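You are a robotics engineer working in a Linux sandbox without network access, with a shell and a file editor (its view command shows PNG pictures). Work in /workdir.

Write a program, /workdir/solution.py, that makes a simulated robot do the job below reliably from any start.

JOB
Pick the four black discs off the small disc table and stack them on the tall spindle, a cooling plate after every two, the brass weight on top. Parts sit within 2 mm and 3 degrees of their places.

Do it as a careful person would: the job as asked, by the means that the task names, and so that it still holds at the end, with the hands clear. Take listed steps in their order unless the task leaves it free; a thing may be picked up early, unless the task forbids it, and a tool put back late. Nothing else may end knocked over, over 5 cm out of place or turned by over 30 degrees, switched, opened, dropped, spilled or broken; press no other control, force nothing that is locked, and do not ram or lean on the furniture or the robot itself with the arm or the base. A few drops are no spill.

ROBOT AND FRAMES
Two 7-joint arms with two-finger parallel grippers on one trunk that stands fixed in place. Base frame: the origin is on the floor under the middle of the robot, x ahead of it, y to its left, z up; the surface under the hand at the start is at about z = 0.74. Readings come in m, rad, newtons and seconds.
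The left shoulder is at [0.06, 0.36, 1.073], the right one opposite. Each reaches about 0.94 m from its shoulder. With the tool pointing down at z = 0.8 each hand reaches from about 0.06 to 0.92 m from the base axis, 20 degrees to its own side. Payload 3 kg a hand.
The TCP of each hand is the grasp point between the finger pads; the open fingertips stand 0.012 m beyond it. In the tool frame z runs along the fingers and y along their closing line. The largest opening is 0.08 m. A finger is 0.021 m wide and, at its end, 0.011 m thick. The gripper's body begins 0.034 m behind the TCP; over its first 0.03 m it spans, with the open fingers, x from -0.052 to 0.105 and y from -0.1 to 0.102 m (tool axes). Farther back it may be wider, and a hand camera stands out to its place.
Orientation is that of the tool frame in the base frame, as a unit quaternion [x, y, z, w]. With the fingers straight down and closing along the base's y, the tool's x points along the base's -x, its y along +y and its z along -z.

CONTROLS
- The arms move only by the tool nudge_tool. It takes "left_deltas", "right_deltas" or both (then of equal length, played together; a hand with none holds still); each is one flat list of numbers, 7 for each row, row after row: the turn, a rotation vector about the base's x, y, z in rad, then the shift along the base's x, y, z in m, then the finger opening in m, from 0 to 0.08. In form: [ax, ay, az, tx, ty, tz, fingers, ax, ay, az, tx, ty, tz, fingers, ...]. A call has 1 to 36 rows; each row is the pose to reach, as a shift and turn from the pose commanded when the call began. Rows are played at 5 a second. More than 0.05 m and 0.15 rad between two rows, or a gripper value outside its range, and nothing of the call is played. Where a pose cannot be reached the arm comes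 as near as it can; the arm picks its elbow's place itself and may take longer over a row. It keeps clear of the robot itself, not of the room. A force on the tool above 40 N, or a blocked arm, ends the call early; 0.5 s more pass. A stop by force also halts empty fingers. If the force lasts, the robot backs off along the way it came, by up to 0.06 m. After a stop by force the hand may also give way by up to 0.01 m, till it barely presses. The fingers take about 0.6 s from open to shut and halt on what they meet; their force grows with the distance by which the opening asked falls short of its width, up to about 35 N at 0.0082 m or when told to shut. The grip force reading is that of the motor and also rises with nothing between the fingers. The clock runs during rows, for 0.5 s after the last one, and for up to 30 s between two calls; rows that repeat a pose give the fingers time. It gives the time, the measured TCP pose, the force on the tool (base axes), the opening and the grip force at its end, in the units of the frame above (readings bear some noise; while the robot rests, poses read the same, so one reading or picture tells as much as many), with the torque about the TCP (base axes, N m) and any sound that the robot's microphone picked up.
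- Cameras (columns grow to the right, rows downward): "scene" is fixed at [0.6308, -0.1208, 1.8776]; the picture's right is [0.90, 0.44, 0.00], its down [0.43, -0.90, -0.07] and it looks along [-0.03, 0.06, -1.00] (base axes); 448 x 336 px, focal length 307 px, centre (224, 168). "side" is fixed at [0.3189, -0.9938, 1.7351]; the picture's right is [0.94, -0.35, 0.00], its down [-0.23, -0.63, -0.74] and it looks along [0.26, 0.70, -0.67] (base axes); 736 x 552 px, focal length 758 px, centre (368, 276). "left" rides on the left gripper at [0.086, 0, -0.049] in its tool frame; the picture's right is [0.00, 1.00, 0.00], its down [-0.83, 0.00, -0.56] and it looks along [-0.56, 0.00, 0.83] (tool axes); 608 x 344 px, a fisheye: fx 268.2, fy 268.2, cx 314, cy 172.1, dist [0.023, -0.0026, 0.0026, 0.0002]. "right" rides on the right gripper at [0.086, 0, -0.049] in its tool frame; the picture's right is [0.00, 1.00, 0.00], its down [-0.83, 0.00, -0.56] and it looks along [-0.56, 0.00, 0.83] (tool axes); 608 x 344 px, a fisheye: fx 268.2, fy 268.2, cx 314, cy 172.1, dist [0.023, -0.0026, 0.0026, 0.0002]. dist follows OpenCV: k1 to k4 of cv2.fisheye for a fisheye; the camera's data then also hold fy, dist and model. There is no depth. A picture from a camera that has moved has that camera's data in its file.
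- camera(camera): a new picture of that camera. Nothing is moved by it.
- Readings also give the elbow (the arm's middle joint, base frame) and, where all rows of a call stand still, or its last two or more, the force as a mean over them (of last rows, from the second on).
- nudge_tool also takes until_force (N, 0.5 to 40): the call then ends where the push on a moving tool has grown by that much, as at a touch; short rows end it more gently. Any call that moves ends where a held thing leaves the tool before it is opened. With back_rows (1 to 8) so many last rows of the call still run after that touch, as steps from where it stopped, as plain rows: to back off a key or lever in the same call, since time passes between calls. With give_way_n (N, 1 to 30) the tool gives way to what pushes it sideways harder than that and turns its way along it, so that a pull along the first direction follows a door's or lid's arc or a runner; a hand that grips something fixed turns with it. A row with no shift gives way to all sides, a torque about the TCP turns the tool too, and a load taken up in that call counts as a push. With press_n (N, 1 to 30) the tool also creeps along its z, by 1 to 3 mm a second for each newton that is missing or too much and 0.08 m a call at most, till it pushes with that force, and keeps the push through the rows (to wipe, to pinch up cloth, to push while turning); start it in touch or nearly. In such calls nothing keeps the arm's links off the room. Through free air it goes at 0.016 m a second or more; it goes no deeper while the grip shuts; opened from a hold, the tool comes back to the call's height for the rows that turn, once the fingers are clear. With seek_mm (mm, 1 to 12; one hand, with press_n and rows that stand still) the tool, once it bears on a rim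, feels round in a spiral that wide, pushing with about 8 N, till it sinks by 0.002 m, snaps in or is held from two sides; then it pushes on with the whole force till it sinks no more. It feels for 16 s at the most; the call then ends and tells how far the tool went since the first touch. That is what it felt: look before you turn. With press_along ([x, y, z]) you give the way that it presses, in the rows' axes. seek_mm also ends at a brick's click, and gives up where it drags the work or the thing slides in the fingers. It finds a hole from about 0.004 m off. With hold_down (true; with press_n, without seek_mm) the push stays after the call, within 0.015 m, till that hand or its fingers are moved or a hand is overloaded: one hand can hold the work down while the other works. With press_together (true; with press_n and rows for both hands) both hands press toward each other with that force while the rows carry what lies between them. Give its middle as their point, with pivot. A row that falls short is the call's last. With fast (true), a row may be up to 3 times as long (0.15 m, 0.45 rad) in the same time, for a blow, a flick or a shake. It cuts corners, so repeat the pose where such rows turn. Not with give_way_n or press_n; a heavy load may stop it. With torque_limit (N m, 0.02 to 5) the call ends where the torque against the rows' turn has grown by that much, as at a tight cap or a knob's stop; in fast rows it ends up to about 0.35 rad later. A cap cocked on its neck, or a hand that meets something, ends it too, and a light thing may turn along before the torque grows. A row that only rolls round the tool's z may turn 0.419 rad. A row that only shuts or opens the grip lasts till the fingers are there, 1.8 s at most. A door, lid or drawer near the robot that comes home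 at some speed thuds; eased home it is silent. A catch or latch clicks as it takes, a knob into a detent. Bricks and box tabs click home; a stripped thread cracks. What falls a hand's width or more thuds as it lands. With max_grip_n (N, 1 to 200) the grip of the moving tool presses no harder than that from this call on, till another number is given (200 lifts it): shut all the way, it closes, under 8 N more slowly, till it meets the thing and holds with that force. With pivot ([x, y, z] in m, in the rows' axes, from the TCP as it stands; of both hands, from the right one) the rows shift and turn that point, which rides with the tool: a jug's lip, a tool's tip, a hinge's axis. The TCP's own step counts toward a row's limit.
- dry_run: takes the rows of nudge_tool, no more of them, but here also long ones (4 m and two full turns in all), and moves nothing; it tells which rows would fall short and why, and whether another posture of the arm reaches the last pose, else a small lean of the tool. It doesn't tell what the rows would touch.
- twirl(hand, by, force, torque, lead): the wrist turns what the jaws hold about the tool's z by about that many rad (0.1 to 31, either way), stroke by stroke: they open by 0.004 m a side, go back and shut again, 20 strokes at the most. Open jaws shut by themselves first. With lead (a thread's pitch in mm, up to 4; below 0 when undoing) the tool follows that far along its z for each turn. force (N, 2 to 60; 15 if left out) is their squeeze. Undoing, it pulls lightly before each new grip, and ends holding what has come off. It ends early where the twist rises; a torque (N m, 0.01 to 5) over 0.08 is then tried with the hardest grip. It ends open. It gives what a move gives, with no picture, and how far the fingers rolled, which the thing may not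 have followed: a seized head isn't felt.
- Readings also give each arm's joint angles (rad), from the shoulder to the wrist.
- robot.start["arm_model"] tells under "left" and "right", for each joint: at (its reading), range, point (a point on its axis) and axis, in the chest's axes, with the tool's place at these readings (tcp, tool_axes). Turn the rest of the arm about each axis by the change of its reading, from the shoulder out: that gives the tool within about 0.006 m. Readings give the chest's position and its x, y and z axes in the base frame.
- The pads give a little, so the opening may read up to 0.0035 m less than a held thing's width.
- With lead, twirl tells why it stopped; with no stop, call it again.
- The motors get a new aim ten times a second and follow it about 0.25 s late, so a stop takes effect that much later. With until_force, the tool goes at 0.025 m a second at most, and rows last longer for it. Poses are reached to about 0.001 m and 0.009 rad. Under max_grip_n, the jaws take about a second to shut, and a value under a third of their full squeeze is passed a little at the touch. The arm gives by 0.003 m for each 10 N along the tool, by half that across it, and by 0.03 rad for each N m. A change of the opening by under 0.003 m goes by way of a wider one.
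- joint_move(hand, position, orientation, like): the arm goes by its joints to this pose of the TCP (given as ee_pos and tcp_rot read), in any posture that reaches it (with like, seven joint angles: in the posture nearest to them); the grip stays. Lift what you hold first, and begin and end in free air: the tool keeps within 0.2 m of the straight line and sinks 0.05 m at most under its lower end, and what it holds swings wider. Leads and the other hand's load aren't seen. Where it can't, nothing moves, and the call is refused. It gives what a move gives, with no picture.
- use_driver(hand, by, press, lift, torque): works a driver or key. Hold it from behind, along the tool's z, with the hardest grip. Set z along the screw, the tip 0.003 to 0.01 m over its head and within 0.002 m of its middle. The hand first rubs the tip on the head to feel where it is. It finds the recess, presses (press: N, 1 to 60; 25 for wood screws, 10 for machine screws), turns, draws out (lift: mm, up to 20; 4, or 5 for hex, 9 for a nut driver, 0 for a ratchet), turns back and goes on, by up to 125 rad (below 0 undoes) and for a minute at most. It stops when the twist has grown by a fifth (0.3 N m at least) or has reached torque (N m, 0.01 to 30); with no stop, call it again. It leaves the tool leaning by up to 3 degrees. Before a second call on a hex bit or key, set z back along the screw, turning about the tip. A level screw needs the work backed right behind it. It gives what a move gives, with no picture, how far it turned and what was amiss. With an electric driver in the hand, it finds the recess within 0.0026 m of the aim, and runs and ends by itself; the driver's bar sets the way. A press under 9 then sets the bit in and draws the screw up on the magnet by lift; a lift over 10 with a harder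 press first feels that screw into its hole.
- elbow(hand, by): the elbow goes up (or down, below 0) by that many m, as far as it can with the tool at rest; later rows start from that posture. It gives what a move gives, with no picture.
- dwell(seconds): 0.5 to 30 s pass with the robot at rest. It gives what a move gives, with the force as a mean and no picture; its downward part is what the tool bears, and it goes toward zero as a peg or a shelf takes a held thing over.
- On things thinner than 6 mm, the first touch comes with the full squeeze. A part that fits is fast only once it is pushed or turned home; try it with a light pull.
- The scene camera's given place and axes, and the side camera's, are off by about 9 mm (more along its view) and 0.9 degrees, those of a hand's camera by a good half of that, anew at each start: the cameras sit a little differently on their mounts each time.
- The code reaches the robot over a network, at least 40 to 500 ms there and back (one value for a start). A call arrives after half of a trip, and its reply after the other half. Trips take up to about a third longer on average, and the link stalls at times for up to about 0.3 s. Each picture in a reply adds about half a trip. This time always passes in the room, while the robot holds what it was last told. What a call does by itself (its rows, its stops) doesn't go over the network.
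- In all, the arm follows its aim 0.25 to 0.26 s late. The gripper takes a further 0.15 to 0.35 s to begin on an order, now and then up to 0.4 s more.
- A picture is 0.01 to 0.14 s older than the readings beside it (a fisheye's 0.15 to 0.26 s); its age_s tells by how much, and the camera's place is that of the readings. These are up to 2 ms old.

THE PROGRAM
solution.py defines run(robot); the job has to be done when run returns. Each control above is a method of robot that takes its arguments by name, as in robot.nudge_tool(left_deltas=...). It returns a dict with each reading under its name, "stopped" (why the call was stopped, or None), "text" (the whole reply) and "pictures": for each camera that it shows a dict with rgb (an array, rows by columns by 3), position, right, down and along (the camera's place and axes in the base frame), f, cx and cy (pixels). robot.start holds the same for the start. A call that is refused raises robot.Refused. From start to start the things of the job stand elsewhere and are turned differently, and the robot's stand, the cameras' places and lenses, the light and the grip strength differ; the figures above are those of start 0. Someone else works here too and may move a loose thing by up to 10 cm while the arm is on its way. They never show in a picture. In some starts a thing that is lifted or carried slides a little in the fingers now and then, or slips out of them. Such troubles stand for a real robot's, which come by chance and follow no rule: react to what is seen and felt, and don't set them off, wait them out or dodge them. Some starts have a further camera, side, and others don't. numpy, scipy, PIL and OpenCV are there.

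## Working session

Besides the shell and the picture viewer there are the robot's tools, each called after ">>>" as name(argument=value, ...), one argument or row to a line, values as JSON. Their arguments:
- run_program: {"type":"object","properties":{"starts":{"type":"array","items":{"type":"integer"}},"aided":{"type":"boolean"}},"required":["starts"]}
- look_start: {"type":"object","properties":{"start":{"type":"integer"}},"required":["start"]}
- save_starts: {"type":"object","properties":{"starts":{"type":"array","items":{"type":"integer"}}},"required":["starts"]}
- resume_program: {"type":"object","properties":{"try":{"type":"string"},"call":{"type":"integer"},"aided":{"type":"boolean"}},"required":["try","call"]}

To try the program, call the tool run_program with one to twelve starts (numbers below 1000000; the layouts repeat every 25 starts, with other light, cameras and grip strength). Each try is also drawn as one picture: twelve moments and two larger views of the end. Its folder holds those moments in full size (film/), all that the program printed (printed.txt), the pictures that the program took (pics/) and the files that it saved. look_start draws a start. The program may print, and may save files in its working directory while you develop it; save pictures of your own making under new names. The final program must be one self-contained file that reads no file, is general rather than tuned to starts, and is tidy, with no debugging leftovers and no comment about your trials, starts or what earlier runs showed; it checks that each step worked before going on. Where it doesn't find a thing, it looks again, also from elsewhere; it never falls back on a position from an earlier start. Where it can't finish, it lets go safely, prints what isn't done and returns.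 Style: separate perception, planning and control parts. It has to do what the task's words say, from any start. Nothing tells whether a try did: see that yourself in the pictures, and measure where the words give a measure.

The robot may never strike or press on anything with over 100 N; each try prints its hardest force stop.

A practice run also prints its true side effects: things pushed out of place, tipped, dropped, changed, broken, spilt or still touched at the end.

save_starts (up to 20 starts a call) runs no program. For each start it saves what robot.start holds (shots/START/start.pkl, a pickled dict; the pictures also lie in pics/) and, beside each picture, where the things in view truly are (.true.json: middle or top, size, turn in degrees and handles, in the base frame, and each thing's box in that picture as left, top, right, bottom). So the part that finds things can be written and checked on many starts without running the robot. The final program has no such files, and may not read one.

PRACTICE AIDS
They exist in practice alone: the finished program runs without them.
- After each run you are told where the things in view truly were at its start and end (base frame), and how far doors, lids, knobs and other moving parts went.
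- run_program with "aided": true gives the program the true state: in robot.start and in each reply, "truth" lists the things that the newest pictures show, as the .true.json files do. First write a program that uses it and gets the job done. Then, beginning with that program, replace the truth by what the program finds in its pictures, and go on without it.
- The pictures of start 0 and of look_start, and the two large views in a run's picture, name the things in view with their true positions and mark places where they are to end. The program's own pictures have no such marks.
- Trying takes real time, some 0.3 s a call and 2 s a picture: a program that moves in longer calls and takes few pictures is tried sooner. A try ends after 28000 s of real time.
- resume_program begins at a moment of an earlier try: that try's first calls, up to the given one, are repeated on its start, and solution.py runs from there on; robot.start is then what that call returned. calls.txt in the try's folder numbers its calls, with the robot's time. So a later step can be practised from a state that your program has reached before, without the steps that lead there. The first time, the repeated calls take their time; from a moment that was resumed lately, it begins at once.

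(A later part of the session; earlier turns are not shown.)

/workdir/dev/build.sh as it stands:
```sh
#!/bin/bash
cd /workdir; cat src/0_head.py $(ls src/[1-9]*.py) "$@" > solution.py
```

```bash
cd /workdir && export OMP_NUM_THREADS=1; (python3 tmp/mcw.py 11 70 > tmp/o1 & python3 tmp/mcw.py 12 70 > tmp/o2; wait); cat tmp/o1 tmp/o2 | cut -d' ' -f1 | sort | uniq -c; cat tmp/o1 tmp/o2 | grep -v '^p90' | cut -c1-140; grep -h 'WEIGHT MOVED' runs/*/log.txt | sort | uniq | head -20
```

```text
      4 NONE
    132 p0
      4 p20
p0 [ 0.528 -0.195] [-0.101 -0.283] right y[0. 1.] room 16 lift 19 way 8 [0. 0. 3.] 1s
p0 [0.578 0.005] [-0.088 -0.293] right y[0. 1.] room 16 lift 19 way 8 [0. 0. 3.] 1s
p0 [0.628 0.005] [ 0.083 -0.168] right y[0. 1.] room 15 lift 18 way 8 [0. 0. 3.] 1s
p0 [ 0.528 -0.095] [ 0.095 -0.217] right y[0. 1.] room 16 lift 19 way 8 [0. 0. 3.] 1s
NONE [ 0.628 -0.195] [ 0.134 -0.011]
p0 [ 0.578 -0.095] [ 0.062 -0.109] right y[-0.98 -0.17] room 15 lift 18 way 8 [ -3. -20.   3.] 1s
p0 [ 0.628 -0.145] [ 0.073 -0.238] right y[0. 1.] room 16 lift 19 way 8 [0. 0. 3.] 1s
p0 [0.578 0.005] [ 0.159 -0.293] right y[-0.64  0.77] room 16 lift 19 way 8 [0. 0. 3.] 1s
p0 [ 0.628 -0.095] [-0.024 -0.317] right y[0. 1.] room 16 lift 19 way 8 [0. 0. 3.] 1s
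p0 [0.628 0.005] [ 0.023 -0.283] right y[0. 1.] room 16 lift 19 way 8 [0. 0. 3.] 1s
p0 [ 0.628 -0.045] [-0.047  0.109] left y[0.94 0.34] room 15 lift 11 way 8 [-15.  13.  18.] 1s
p0 [ 0.628 -0.145] [-0.1   -0.256] right y[0. 1.] room 16 lift 19 way 8 [0. 0. 3.] 1s
p0 [ 0.578 -0.145] [ 0.106 -0.184] right y[0. 1.] room 16 lift 16 way 8 [0. 0. 3.] 1s
p0 [ 0.628 -0.195] [-0.06   0.158] right y[-0.64  0.77] room 3 lift 3 way 8 [-19.   7.   3.] 1s
p0 [ 0.528 -0.095] [ 0.104 -0.332] right y[0. 1.] room 16 lift 19 way 8 [0. 0. 3.] 1s
p0 [ 0.578 -0.195] [-0.014 -0.195] right y[0. 1.] room 16 lift 19 way 8 [0. 0. 3.] 1s
p0 [ 0.528 -0.195] [-0.056 -0.347] right y[0. 1.] room 16 lift 19 way 8 [0. 0. 3.] 1s
p0 [0.528 0.005] [ 0.035 -0.294] right y[0. 1.] room 16 lift 19 way 8 [0. 0. 3.] 1s
p0 [ 0.578 -0.045] [-0.049 -0.328] right y[0. 1.] room 16 lift 19 way 8 [0. 0. 3.] 1s
p0 [ 0.528 -0.095] [ 0.168 -0.346] right y[0. 1.] room 16 lift 16 way 8 [0. 0. 3.] 1s
p0 [0.578 0.005] [-0.051 -0.312] right y[0. 1.] room 16 lift 19 way 8 [0. 0. 3.] 1s
p0 [ 0.628 -0.195] [-0.043 -0.196] right y[0. 1.] room 16 lift 19 way 8 [0. 0. 3.] 1s
p0 [ 0.578 -0.145] [-0.098 -0.325] right y[0. 1.] room 16 lift 19 way 8 [0. 0. 3.] 1s
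p0 [ 0.578 -0.095] [ 0.12  -0.076] right y[0. 1.] room 9 lift 12 way 8 [0. 0. 3.] 1s
p0 [ 0.528 -0.045] [0.105 0.046] left y[0. 1.] room 5 lift 5 way 4 [15. 13.  3.] 1s
p0 [0.578 0.005] [-0.065 -0.13 ] right y[-0.34  0.94] room 15 lift 18 way 8 [0. 0. 3.] 1s
p0 [ 0.578 -0.045] [-0.099 -0.173] right y[0. 1.] room 16 lift 19 way 8 [0. 0. 3.] 1s
p0 [ 0.578 -0.195] [ 0.2   -0.285] right y[-0.98  0.17] room 5 lift 5 way 8 [0. 0. 3.] 1s
p0 [ 0.628 -0.145] [ 0.001 -0.328] right y[0. 1.] room 16 lift 19 way 8 [0. 0. 3.] 1s
p0 [0.578 0.005] [ 0.087 -0.277] right y[0. 1.] room 16 lift 19 way 8 [0. 0. 3.] 1s
p0 [ 0.528 -0.095] [-0.038 -0.34 ] right y[0. 1.] room 16 lift 19 way 8 [0. 0. 3.] 1s
p0 [ 0.578 -0.195] [-0.001 -0.292] right y[0. 1.] room 16 lift 19 way 8 [0. 0. 3.] 1s
p0 [ 0.528 -0.145] [-0.074 -0.315] right y[0. 1.] room 16 lift 19 way 8 [0. 0. 3.] 1s
NONE [ 0.628 -0.095] [0.189 0.112]
p0 [ 0.578 -0.045] [ 0.102 -0.285] right y[0. 1.] room 16 lift 19 way 8 [0. 0. 3.] 1s
p0 [ 0.628 -0.095] [0.113 0.058] right y[0. 1.] room 9 lift 12 way 8 [ 3. 20.  3.] 1s
p0 [ 0.628 -0.045] [-0.033 -0.288] right y[0. 1.] room 16 lift 19 way 8 [0. 0. 3.] 1s
p0 [ 0.528 -0.145] [ 0.044 -0.211] right y[0. 1.] room 16 lift 19 way 8 [0. 0. 3.] 1s
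p0 [ 0.578 -0.045] [ 0.077 -0.235] right y[0. 1.] room 16 lift 19 way 8 [0. 0. 3.] 1s
p0 [ 0.628 -0.045] [ 0.099 -0.09 ] right y[0.17 0.98] room 9 lift 10 way 8 [15. 13.  3.] 1s
p0 [ 0.578 -0.145] [ 0.194 -0.31 ] right y[-0.77  0.64] room 16 lift 19 way 8 [0. 0. 3.] 1s
p0 [ 0.578 -0.145] [ 0.06  -0.345] right y[0. 1.] room 16 lift 19 way 8 [0. 0. 3.] 1s
NONE [ 0.578 -0.195] [0.138 0.048]
p0 [ 0.528 -0.045] [ 0.009 -0.28 ] right y[0. 1.] room 16 lift 19 way 8 [0. 0. 3.] 1s
p0 [0.628 0.005] [-0.091 -0.071] right y[-0.5   0.87] room 15 lift 17 way 5 [-19.  -7.   3.] 1s
p0 [0.628 0.005] [0.109 0.058] left y[0. 1.] room 9 lift 11 way 8 [10. 17.  3.] 1s
p0 [ 0.578 -0.095] [ 0.163 -0.304] right y[-0.64  0.77] room 16 lift 19 way 8 [0. 0. 3.] 1s
p0 [0.578 0.005] [ 0.005 -0.313] right y[0. 1.] room 16 lift 19 way 8 [0. 0. 3.] 2s
p0 [ 0.628 -0.045] [ 0.031 -0.137] right y[-0.94  0.34] room 15 lift 18 way 8 [0. 0. 3.] 1s
p0 [0.528 0.005] [ 0.045 -0.29 ] right y[0. 1.] room 16 lift 19 way 8 [0. 0. 3.] 2s
p0 [ 0.628 -0.095] [ 0.157 -0.271] right y[-0.77  0.64] room 6 lift 6 way 8 [0. 0. 3.] 1s
p0 [ 0.628 -0.195] [-0.089 -0.121] right y[-0.17  0.98] room 15 lift 18 way 8 [0. 0. 3.] 1s
p0 [0.528 0.005] [-0.096  0.155] left y[0. 1.] room 15 lift 18 way 8 [0. 0. 3.] 1s
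p0 [ 0.528 -0.095] [-0.073 -0.142] right y[0. 1.] room 15 lift 18 way 8 [0. 0. 3.] 1s
p0 [ 0.528 -0.145] [ 0.111 -0.078] right y[0. 1.] room 9 lift 12 way 8 [-10. -17.   3.] 1s
p0 [ 0.528 -0.145] [ 0.128 -0.133] right y[0.17 0.98] room 11 lift 11 way 8 [0. 0. 3.] 1s
p0 [ 0.578 -0.095] [-0.085 -0.277] right y[0. 1.] room 16 lift 19 way 8 [0. 0. 3.] 2s
p0 [ 0.528 -0.145] [ 0.047 -0.323] right y[0. 1.] room 16 lift 19 way 8 [0. 0. 3.] 2s
p0 [ 0.628 -0.195] [-0.042 -0.159] right y[0. 1.] room 15 lift 18 way 8 [0. 0. 3.] 1s
p0 [ 0.628 -0.045] [ 0.079 -0.345] right y[0. 1.] room 16 lift 19 way 8 [0. 0. 3.] 1s
p0 [ 0.578 -0.195] [ 0.003 -0.28 ] right y[0. 1.] room 16 lift 19 way 8 [0. 0. 3.] 1s
p0 [ 0.528 -0.095] [ 0.029 -0.299] right y[0. 1.] room 16 lift 19 way 8 [0. 0. 3.] 1s
p0 [0.528 0.005] [ 0.006 -0.265] right y[0. 1.] room 16 lift 19 way 8 [0. 0. 3.] 1s
p0 [ 0.578 -0.145] [ 0.113 -0.191] right y[0. 1.] room 8 lift 8 way 8 [0. 0. 3.] 1s
p0 [ 0.528 -0.045] [ 0.046 -0.127] right y[-0.98  0.17] room 15 lift 17 way 8 [20.  0.  3.] 1s
p0 [0.628 0.005] [-0.059 -0.107] right y[-0.77  0.64] room 15 lift 18 way 8 [-19.  -7.   3.] 1s
p0 [ 0.528 -0.195] [-0.007 -0.272] right y[0. 1.] room 16 lift 19 way 8 [0. 0. 3.] 1s
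p0 [ 0.528 -0.095] [ 0.014 -0.294] right y[0. 1.] room 16 lift 19 way 8 [0. 0. 3.] 1s
p0 [ 0.628 -0.195] [0.051 0.108] right y[-1.  0.] room 9 lift 6 way 4 [ 47. -17.   3.] 1s
p0 [0.578 0.005] [ 0.013 -0.152] right y[0.5  0.87] room 15 lift 18 way 8 [0. 0. 3.] 1s
p0 [ 0.578 -0.145] [-0.054 -0.178] right y[0. 1.] room 15 lift 18 way 8 [0. 0. 3.] 1s
p0 [ 0.578 -0.145] [ 0.098 -0.3  ] right y[0. 1.] room 16 lift 19 way 8 [0. 0. 3.] 1s
p0 [0.528 0.005] [ 0.156 -0.359] right y[0. 1.] room 16 lift 19 way 8 [0. 0. 3.] 1s
p0 [ 0.578 -0.095] [-0.077 -0.226] right y[0. 1.] room 16 lift 19 way 8 [0. 0. 3.] 1s
p0 [ 0.578 -0.095] [0.183 0.12 ] left y[0.87 0.5 ] room 11 lift 2 way 8 [ 15. -13.   3.] 1s
p0 [0.628 0.005] [-0.09   0.127] left y[0. 1.] room 15 lift 18 way 8 [0. 0. 3.] 1s
p0 [ 0.528 -0.045] [-0.048 -0.29 ] right y[0. 1.] room 16 lift 19 way 8 [0. 0. 3.] 1s
p0 [ 0.578 -0.045] [-0.104  0.132] left y[0.17 0.98] room 16 lift 19 way 8 [0. 0. 3.] 1s
p0 [ 0.578 -0.195] [ 0.076 -0.142] right y[0. 1.] room 15 lift 18 way 8 [0. 0. 3.] 1s
p0 [ 0.528 -0.145] [-0.041  0.132] right y[-0.94  0.34] room 9 lift 12 way 8 [0. 0. 3.] 1s
p0 [0.628 0.005] [-0.085  0.107] left y[0.94 0.34] room 15 lift 16 way 8 [-20.   0.   3.] 1s
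p0 [ 0.628 -0.095] [ 0.081 -0.133] right y[0. 1.] room 15 lift 18 way 8 [0. 0. 3.] 1s
p0 [ 0.578 -0.145] [-0.078 -0.15 ] right y[0. 1.] room 15 lift 18 way 8 [0. 0. 3.] 1s
p0 [ 0.528 -0.045] [ 0.105 -0.325] right y[0. 1.] room 16 lift 19 way 8 [0. 0. 3.] 1s
p0 [ 0.628 -0.145] [-0.052 -0.32 ] right y[0. 1.] room 16 lift 19 way 8 [0. 0. 3.] 1s
p0 [ 0.578 -0.045] [-0.085  0.093] left y[0.5  0.87] room 15 lift 18 way 8 [-19.   7.   3.] 1s
p0 [ 0.528 -0.045] [ 0.132 -0.045] right y[-0.17  0.98] room 6 lift 6 way 8 [0. 0. 3.] 1s
p0 [ 0.528 -0.095] [-0.05  0.13] left y[0.98 0.17] room 10 lift 10 way 8 [ 0.  0. 18.] 1s
p0 [ 0.628 -0.195] [ 0.052 -0.297] right y[0. 1.] room 16 lift 19 way 8 [0. 0. 3.] 1s
p0 [ 0.578 -0.195] [0.106 0.102] right y[0.98 0.17] room 9 lift 8 way 8 [ 10. -17.   3.] 1s
p0 [ 0.628 -0.095] [0.136 0.087] right y[0.64 0.77] room 13 lift 13 way 8 [0. 0. 3.] 1s
p20 [ 0.578 -0.095] [ 0.13  -0.208] right y[0. 1.] room 9 lift 11 way 8 [-10.  17.   3.] 1s
p0 [ 0.578 -0.195] [-0.051 -0.356] right y[0. 1.] room 16 lift 19 way 8 [0. 0. 3.] 1s
NONE [ 0.578 -0.195] [ 0.131 -0.006]
p0 [ 0.628 -0.095] [-0.05  -0.342] right y[0. 1.] room 16 lift 19 way 8 [0. 0. 3.] 1s
p0 [0.528 0.005] [-0.082 -0.258] right y[0. 1.] room 16 lift 19 way 8 [0. 0. 3.] 1s
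p0 [ 0.578 -0.195] [-0.107 -0.296] right y[0. 1.] room 16 lift 19 way 8 [0. 0. 3.] 1s
p0 [0.578 0.005] [ 0.106 -0.149] right y[0.17 0.98] room 16 lift 19 way 8 [0. 0. 3.] 1s
p0 [ 0.528 -0.195] [-0.086 -0.322] right y[0. 1.] room 16 lift 19 way 8 [0. 0. 3.] 1s
p0 [ 0.528 -0.045] [-0.041 -0.282] right y[0. 1.] room 16 lift 19 way 8 [0. 0. 3.] 1s
p0 [ 0.628 -0.095] [-0.029 -0.216] right y[0. 1.] room 16 lift 19 way 8 [0. 0. 3.] 1s
p0 [ 0.578 -0.045] [-0.08  -0.207] right y[0. 1.] room 16 lift 19 way 8 [0. 0. 3.] 1s
p0 [0.528 0.005] [ 0.024 -0.149] right y[-0.77  0.64] room 15 lift 18 way 8 [0. 0. 3.] 1s
p0 [0.578 0.005] [ 0.065 -0.337] right y[0. 1.] room 16 lift 19 way 8 [0. 0. 3.] 1s
p0 [ 0.528 -0.195] [-0.037 -0.359] right y[0. 1.] room 16 lift 19 way 8 [0. 0. 3.] 1s
p0 [ 0.578 -0.045] [ 0.069 -0.182] right y[0.17 0.98] room 16 lift 19 way 8 [0. 0. 3.] 1s
p0 [ 0.528 -0.095] [-0.097 -0.152] right y[-0.17  0.98] room 16 lift 19 way 8 [0. 0. 3.] 1s
p0 [0.528 0.005] [ 0.104 -0.246] right y[0. 1.] room 16 lift 19 way 8 [0. 0. 3.] 1s
p0 [ 0.528 -0.145] [ 0.004 -0.292] right y[0. 1.] room 16 lift 19 way 8 [0. 0. 3.] 1s
p20 [ 0.628 -0.145] [-0.034  0.153] left y[-0.5   0.87] room 2 lift 5 way 8 [-19.  -7.   3.] 1s
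p0 [ 0.578 -0.045] [ 0.009 -0.33 ] right y[0. 1.] room 16 lift 19 way 8 [0. 0. 3.] 1s
p0 [ 0.628 -0.195] [-0.108 -0.255] right y[0. 1.] room 16 lift 19 way 8 [0. 0. 3.] 1s
p0 [ 0.628 -0.045] [ 0.185 -0.296] right y[-0.94  0.34] room 16 lift 18 way 8 [0. 0. 3.] 1s
p0 [0.578 0.005] [-0.007 -0.257] right y[0. 1.] room 16 lift 19 way 8 [0. 0. 3.] 1s
p20 [ 0.628 -0.145] [0.156 0.106] right y[0.94 0.34] room 2 lift -1 way 8 [-27. -22.   3.] 1s
p0 [ 0.628 -0.195] [0.168 0.101] right y[0.87 0.5 ] room 9 lift 10 way 8 [-15. -13.  18.] 1s
p0 [ 0.528 -0.045] [-0.099 -0.178] right y[0. 1.] room 16 lift 19 way 8 [0. 0. 3.] 1s
p0 [ 0.578 -0.145] [0.163 0.109] right y[0.87 0.5 ] room 11 lift 11 way 8 [-27. -22.   3.] 1s
p0 [ 0.578 -0.045] [ 0.129 -0.295] right y[-0.17  0.98] room 16 lift 19 way 8 [0. 0. 3.] 1s
p0 [ 0.628 -0.145] [ 0.134 -0.124] right y[0.34 0.94] room 9 lift 12 way 8 [0. 0. 3.] 1s
p0 [ 0.628 -0.095] [ 0.133 -0.244] right y[-0.64  0.77] room 4 lift 4 way 8 [0. 0. 3.] 1s
p0 [0.528 0.005] [ 0.119 -0.32 ] right y[0. 1.] room 16 lift 19 way 8 [0. 0. 3.] 2s
p0 [ 0.628 -0.095] [-0.106 -0.271] right y[0. 1.] room 16 lift 19 way 8 [0. 0. 3.] 2s
p0 [ 0.578 -0.095] [-0.078 -0.332] right y[0. 1.] room 16 lift 19 way 8 [0. 0. 3.] 1s
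p0 [ 0.628 -0.195] [ 0.101 -0.323] right y[0. 1.] room 16 lift 19 way 8 [0. 0. 3.] 1s
p0 [0.528 0.005] [ 0.122 -0.006] right y[-0.34  0.94] room 3 lift 8 way 7 [ 17. -30.  18.] 1s
p0 [ 0.628 -0.095] [0.135 0.069] right y[0.5  0.87] room 5 lift 5 way 8 [0. 0. 3.] 1s
p20 [ 0.578 -0.145] [-0.037  0.151] left y[-0.5   0.87] room 2 lift 5 way 8 [-19.  -7.   3.] 1s
p0 [ 0.578 -0.095] [0.114 0.028] right y[0.17 0.98] room 7 lift 8 way 6 [17. 30. 18.] 1s
p0 [0.578 0.005] [-0.096  0.155] left y[0. 1.] room 15 lift 18 way 8 [0. 0. 3.] 1s
p0 [ 0.528 -0.045] [ 0.11  -0.101] right y[-0.17  0.98] room 12 lift 14 way 8 [0. 0. 3.] 1s
p0 [ 0.578 -0.145] [ 0.057 -0.275] right y[0. 1.] room 16 lift 19 way 8 [0. 0. 3.] 1s
p0 [ 0.528 -0.145] [0.058 0.102] right y[ 0.98 -0.17] room 11 lift 8 way 6 [ 47. -17.  18.] 1s
p0 [0.578 0.005] [-0.033 -0.336] right y[0. 1.] room 16 lift 19 way 8 [0. 0. 3.] 1s
p0 [ 0.578 -0.095] [ 0.05  -0.359] right y[0. 1.] room 16 lift 19 way 8 [0. 0. 3.] 1s
p0 [ 0.628 -0.195] [ 0.015 -0.344] right y[0. 1.] room 16 lift 19 way 8 [0. 0. 3.] 1s
p0 [ 0.578 -0.095] [ 0.097 -0.174] right y[0. 1.] room 16 lift 19 way 8 [0. 0. 3.] 1s
p0 [0.578 0.005] [ 0.179 -0.345] right y[0.17 0.98] room 16 lift 17 way 8 [0. 0. 3.] 1s
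p0 [ 0.578 -0.095] [ 0.077 -0.148] right y[0. 1.] room 15 lift 18 way 8 [0. 0. 3.] 1s
p0 [0.578 0.005] [-0.079  0.083] left y[0.64 0.77] room 15 lift 18 way 4 [-15.  13.   3.] 1s
   WEIGHT MOVED [ 0.551 -0.338  0.757] [ 0.555 -0.348  0.757]
   WEIGHT MOVED [ 0.568 -0.465  0.757] [ 0.505 -0.52   0.757]
   WEIGHT MOVED [ 0.628 -0.374  0.757] [ 0.68  -0.387  0.757]
   WEIGHT MOVED [ 0.646 -0.329  0.757] [ 0.587 -0.369  0.757]
   WEIGHT MOVED [ 0.657 -0.036  0.757] [ 0.705 -0.052  0.757]
   WEIGHT MOVED [ 0.658 -0.035  0.757] [ 0.704 -0.053  0.758]
   WEIGHT MOVED [ 0.673 -0.327  0.757] [ 0.637 -0.243  0.757]
   WEIGHT MOVED [ 0.736 -0.356  0.757] [ 0.697 -0.29   0.757]
```

```bash
cd /workdir && dev/build.sh && python3 dev/unused.py; wc -l solution.py; diff tmp/clean_v3.py solution.py; cp solution.py tmp/clean_v4.py; rm -rf tmp/src_v4; cp -r src tmp/src_v4
```

```text
unused []
long [] lines 1430 blank runs 0
1430 solution.py
430,433c430,439
<     """The middle of a flat part whose rim is pinched by a hand in view; None if it is not there."""
<     nominal = flat_body(kind, pose.position + kind.radius * pose.axes[:, 2], PINCHED,
<                         frame(pose.axes[:, 2], pose.axes[:, 1] * np.sign(pose.axes[2, 1])))
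<     part = best_fit([view], spread(nominal, 0.003, (-0.036, 0.012), (-0.036, 0.036), (-0.001, -0.001)), 0.55)
---
>     """The middle of a flat part whose rim is pinched by a hand in view; None if it is not there.
> 
>     A part that has slid out to the fingertips may droop.
>     """
>     in_line, guesses = frame(pose.axes[:, 2], pose.axes[:, 1] * np.sign(pose.axes[2, 1])), []
>     for droop, deepest in ((0, 0.036), (2.5, 0.003), (5, 0), (8, 0), (11, 0)):
>         axes = in_line @ rotation_by((0, math.radians(droop), 0))
>         nominal = flat_body(kind, pose.position + kind.radius * axes[:, 0], PINCHED, axes)
>         guesses += spread(nominal, 0.003, (-deepest, FINGERTIP), (-0.036, 0.036), (-0.001, -0.001))
>     part = best_fit([view], guesses, 0.55)
```

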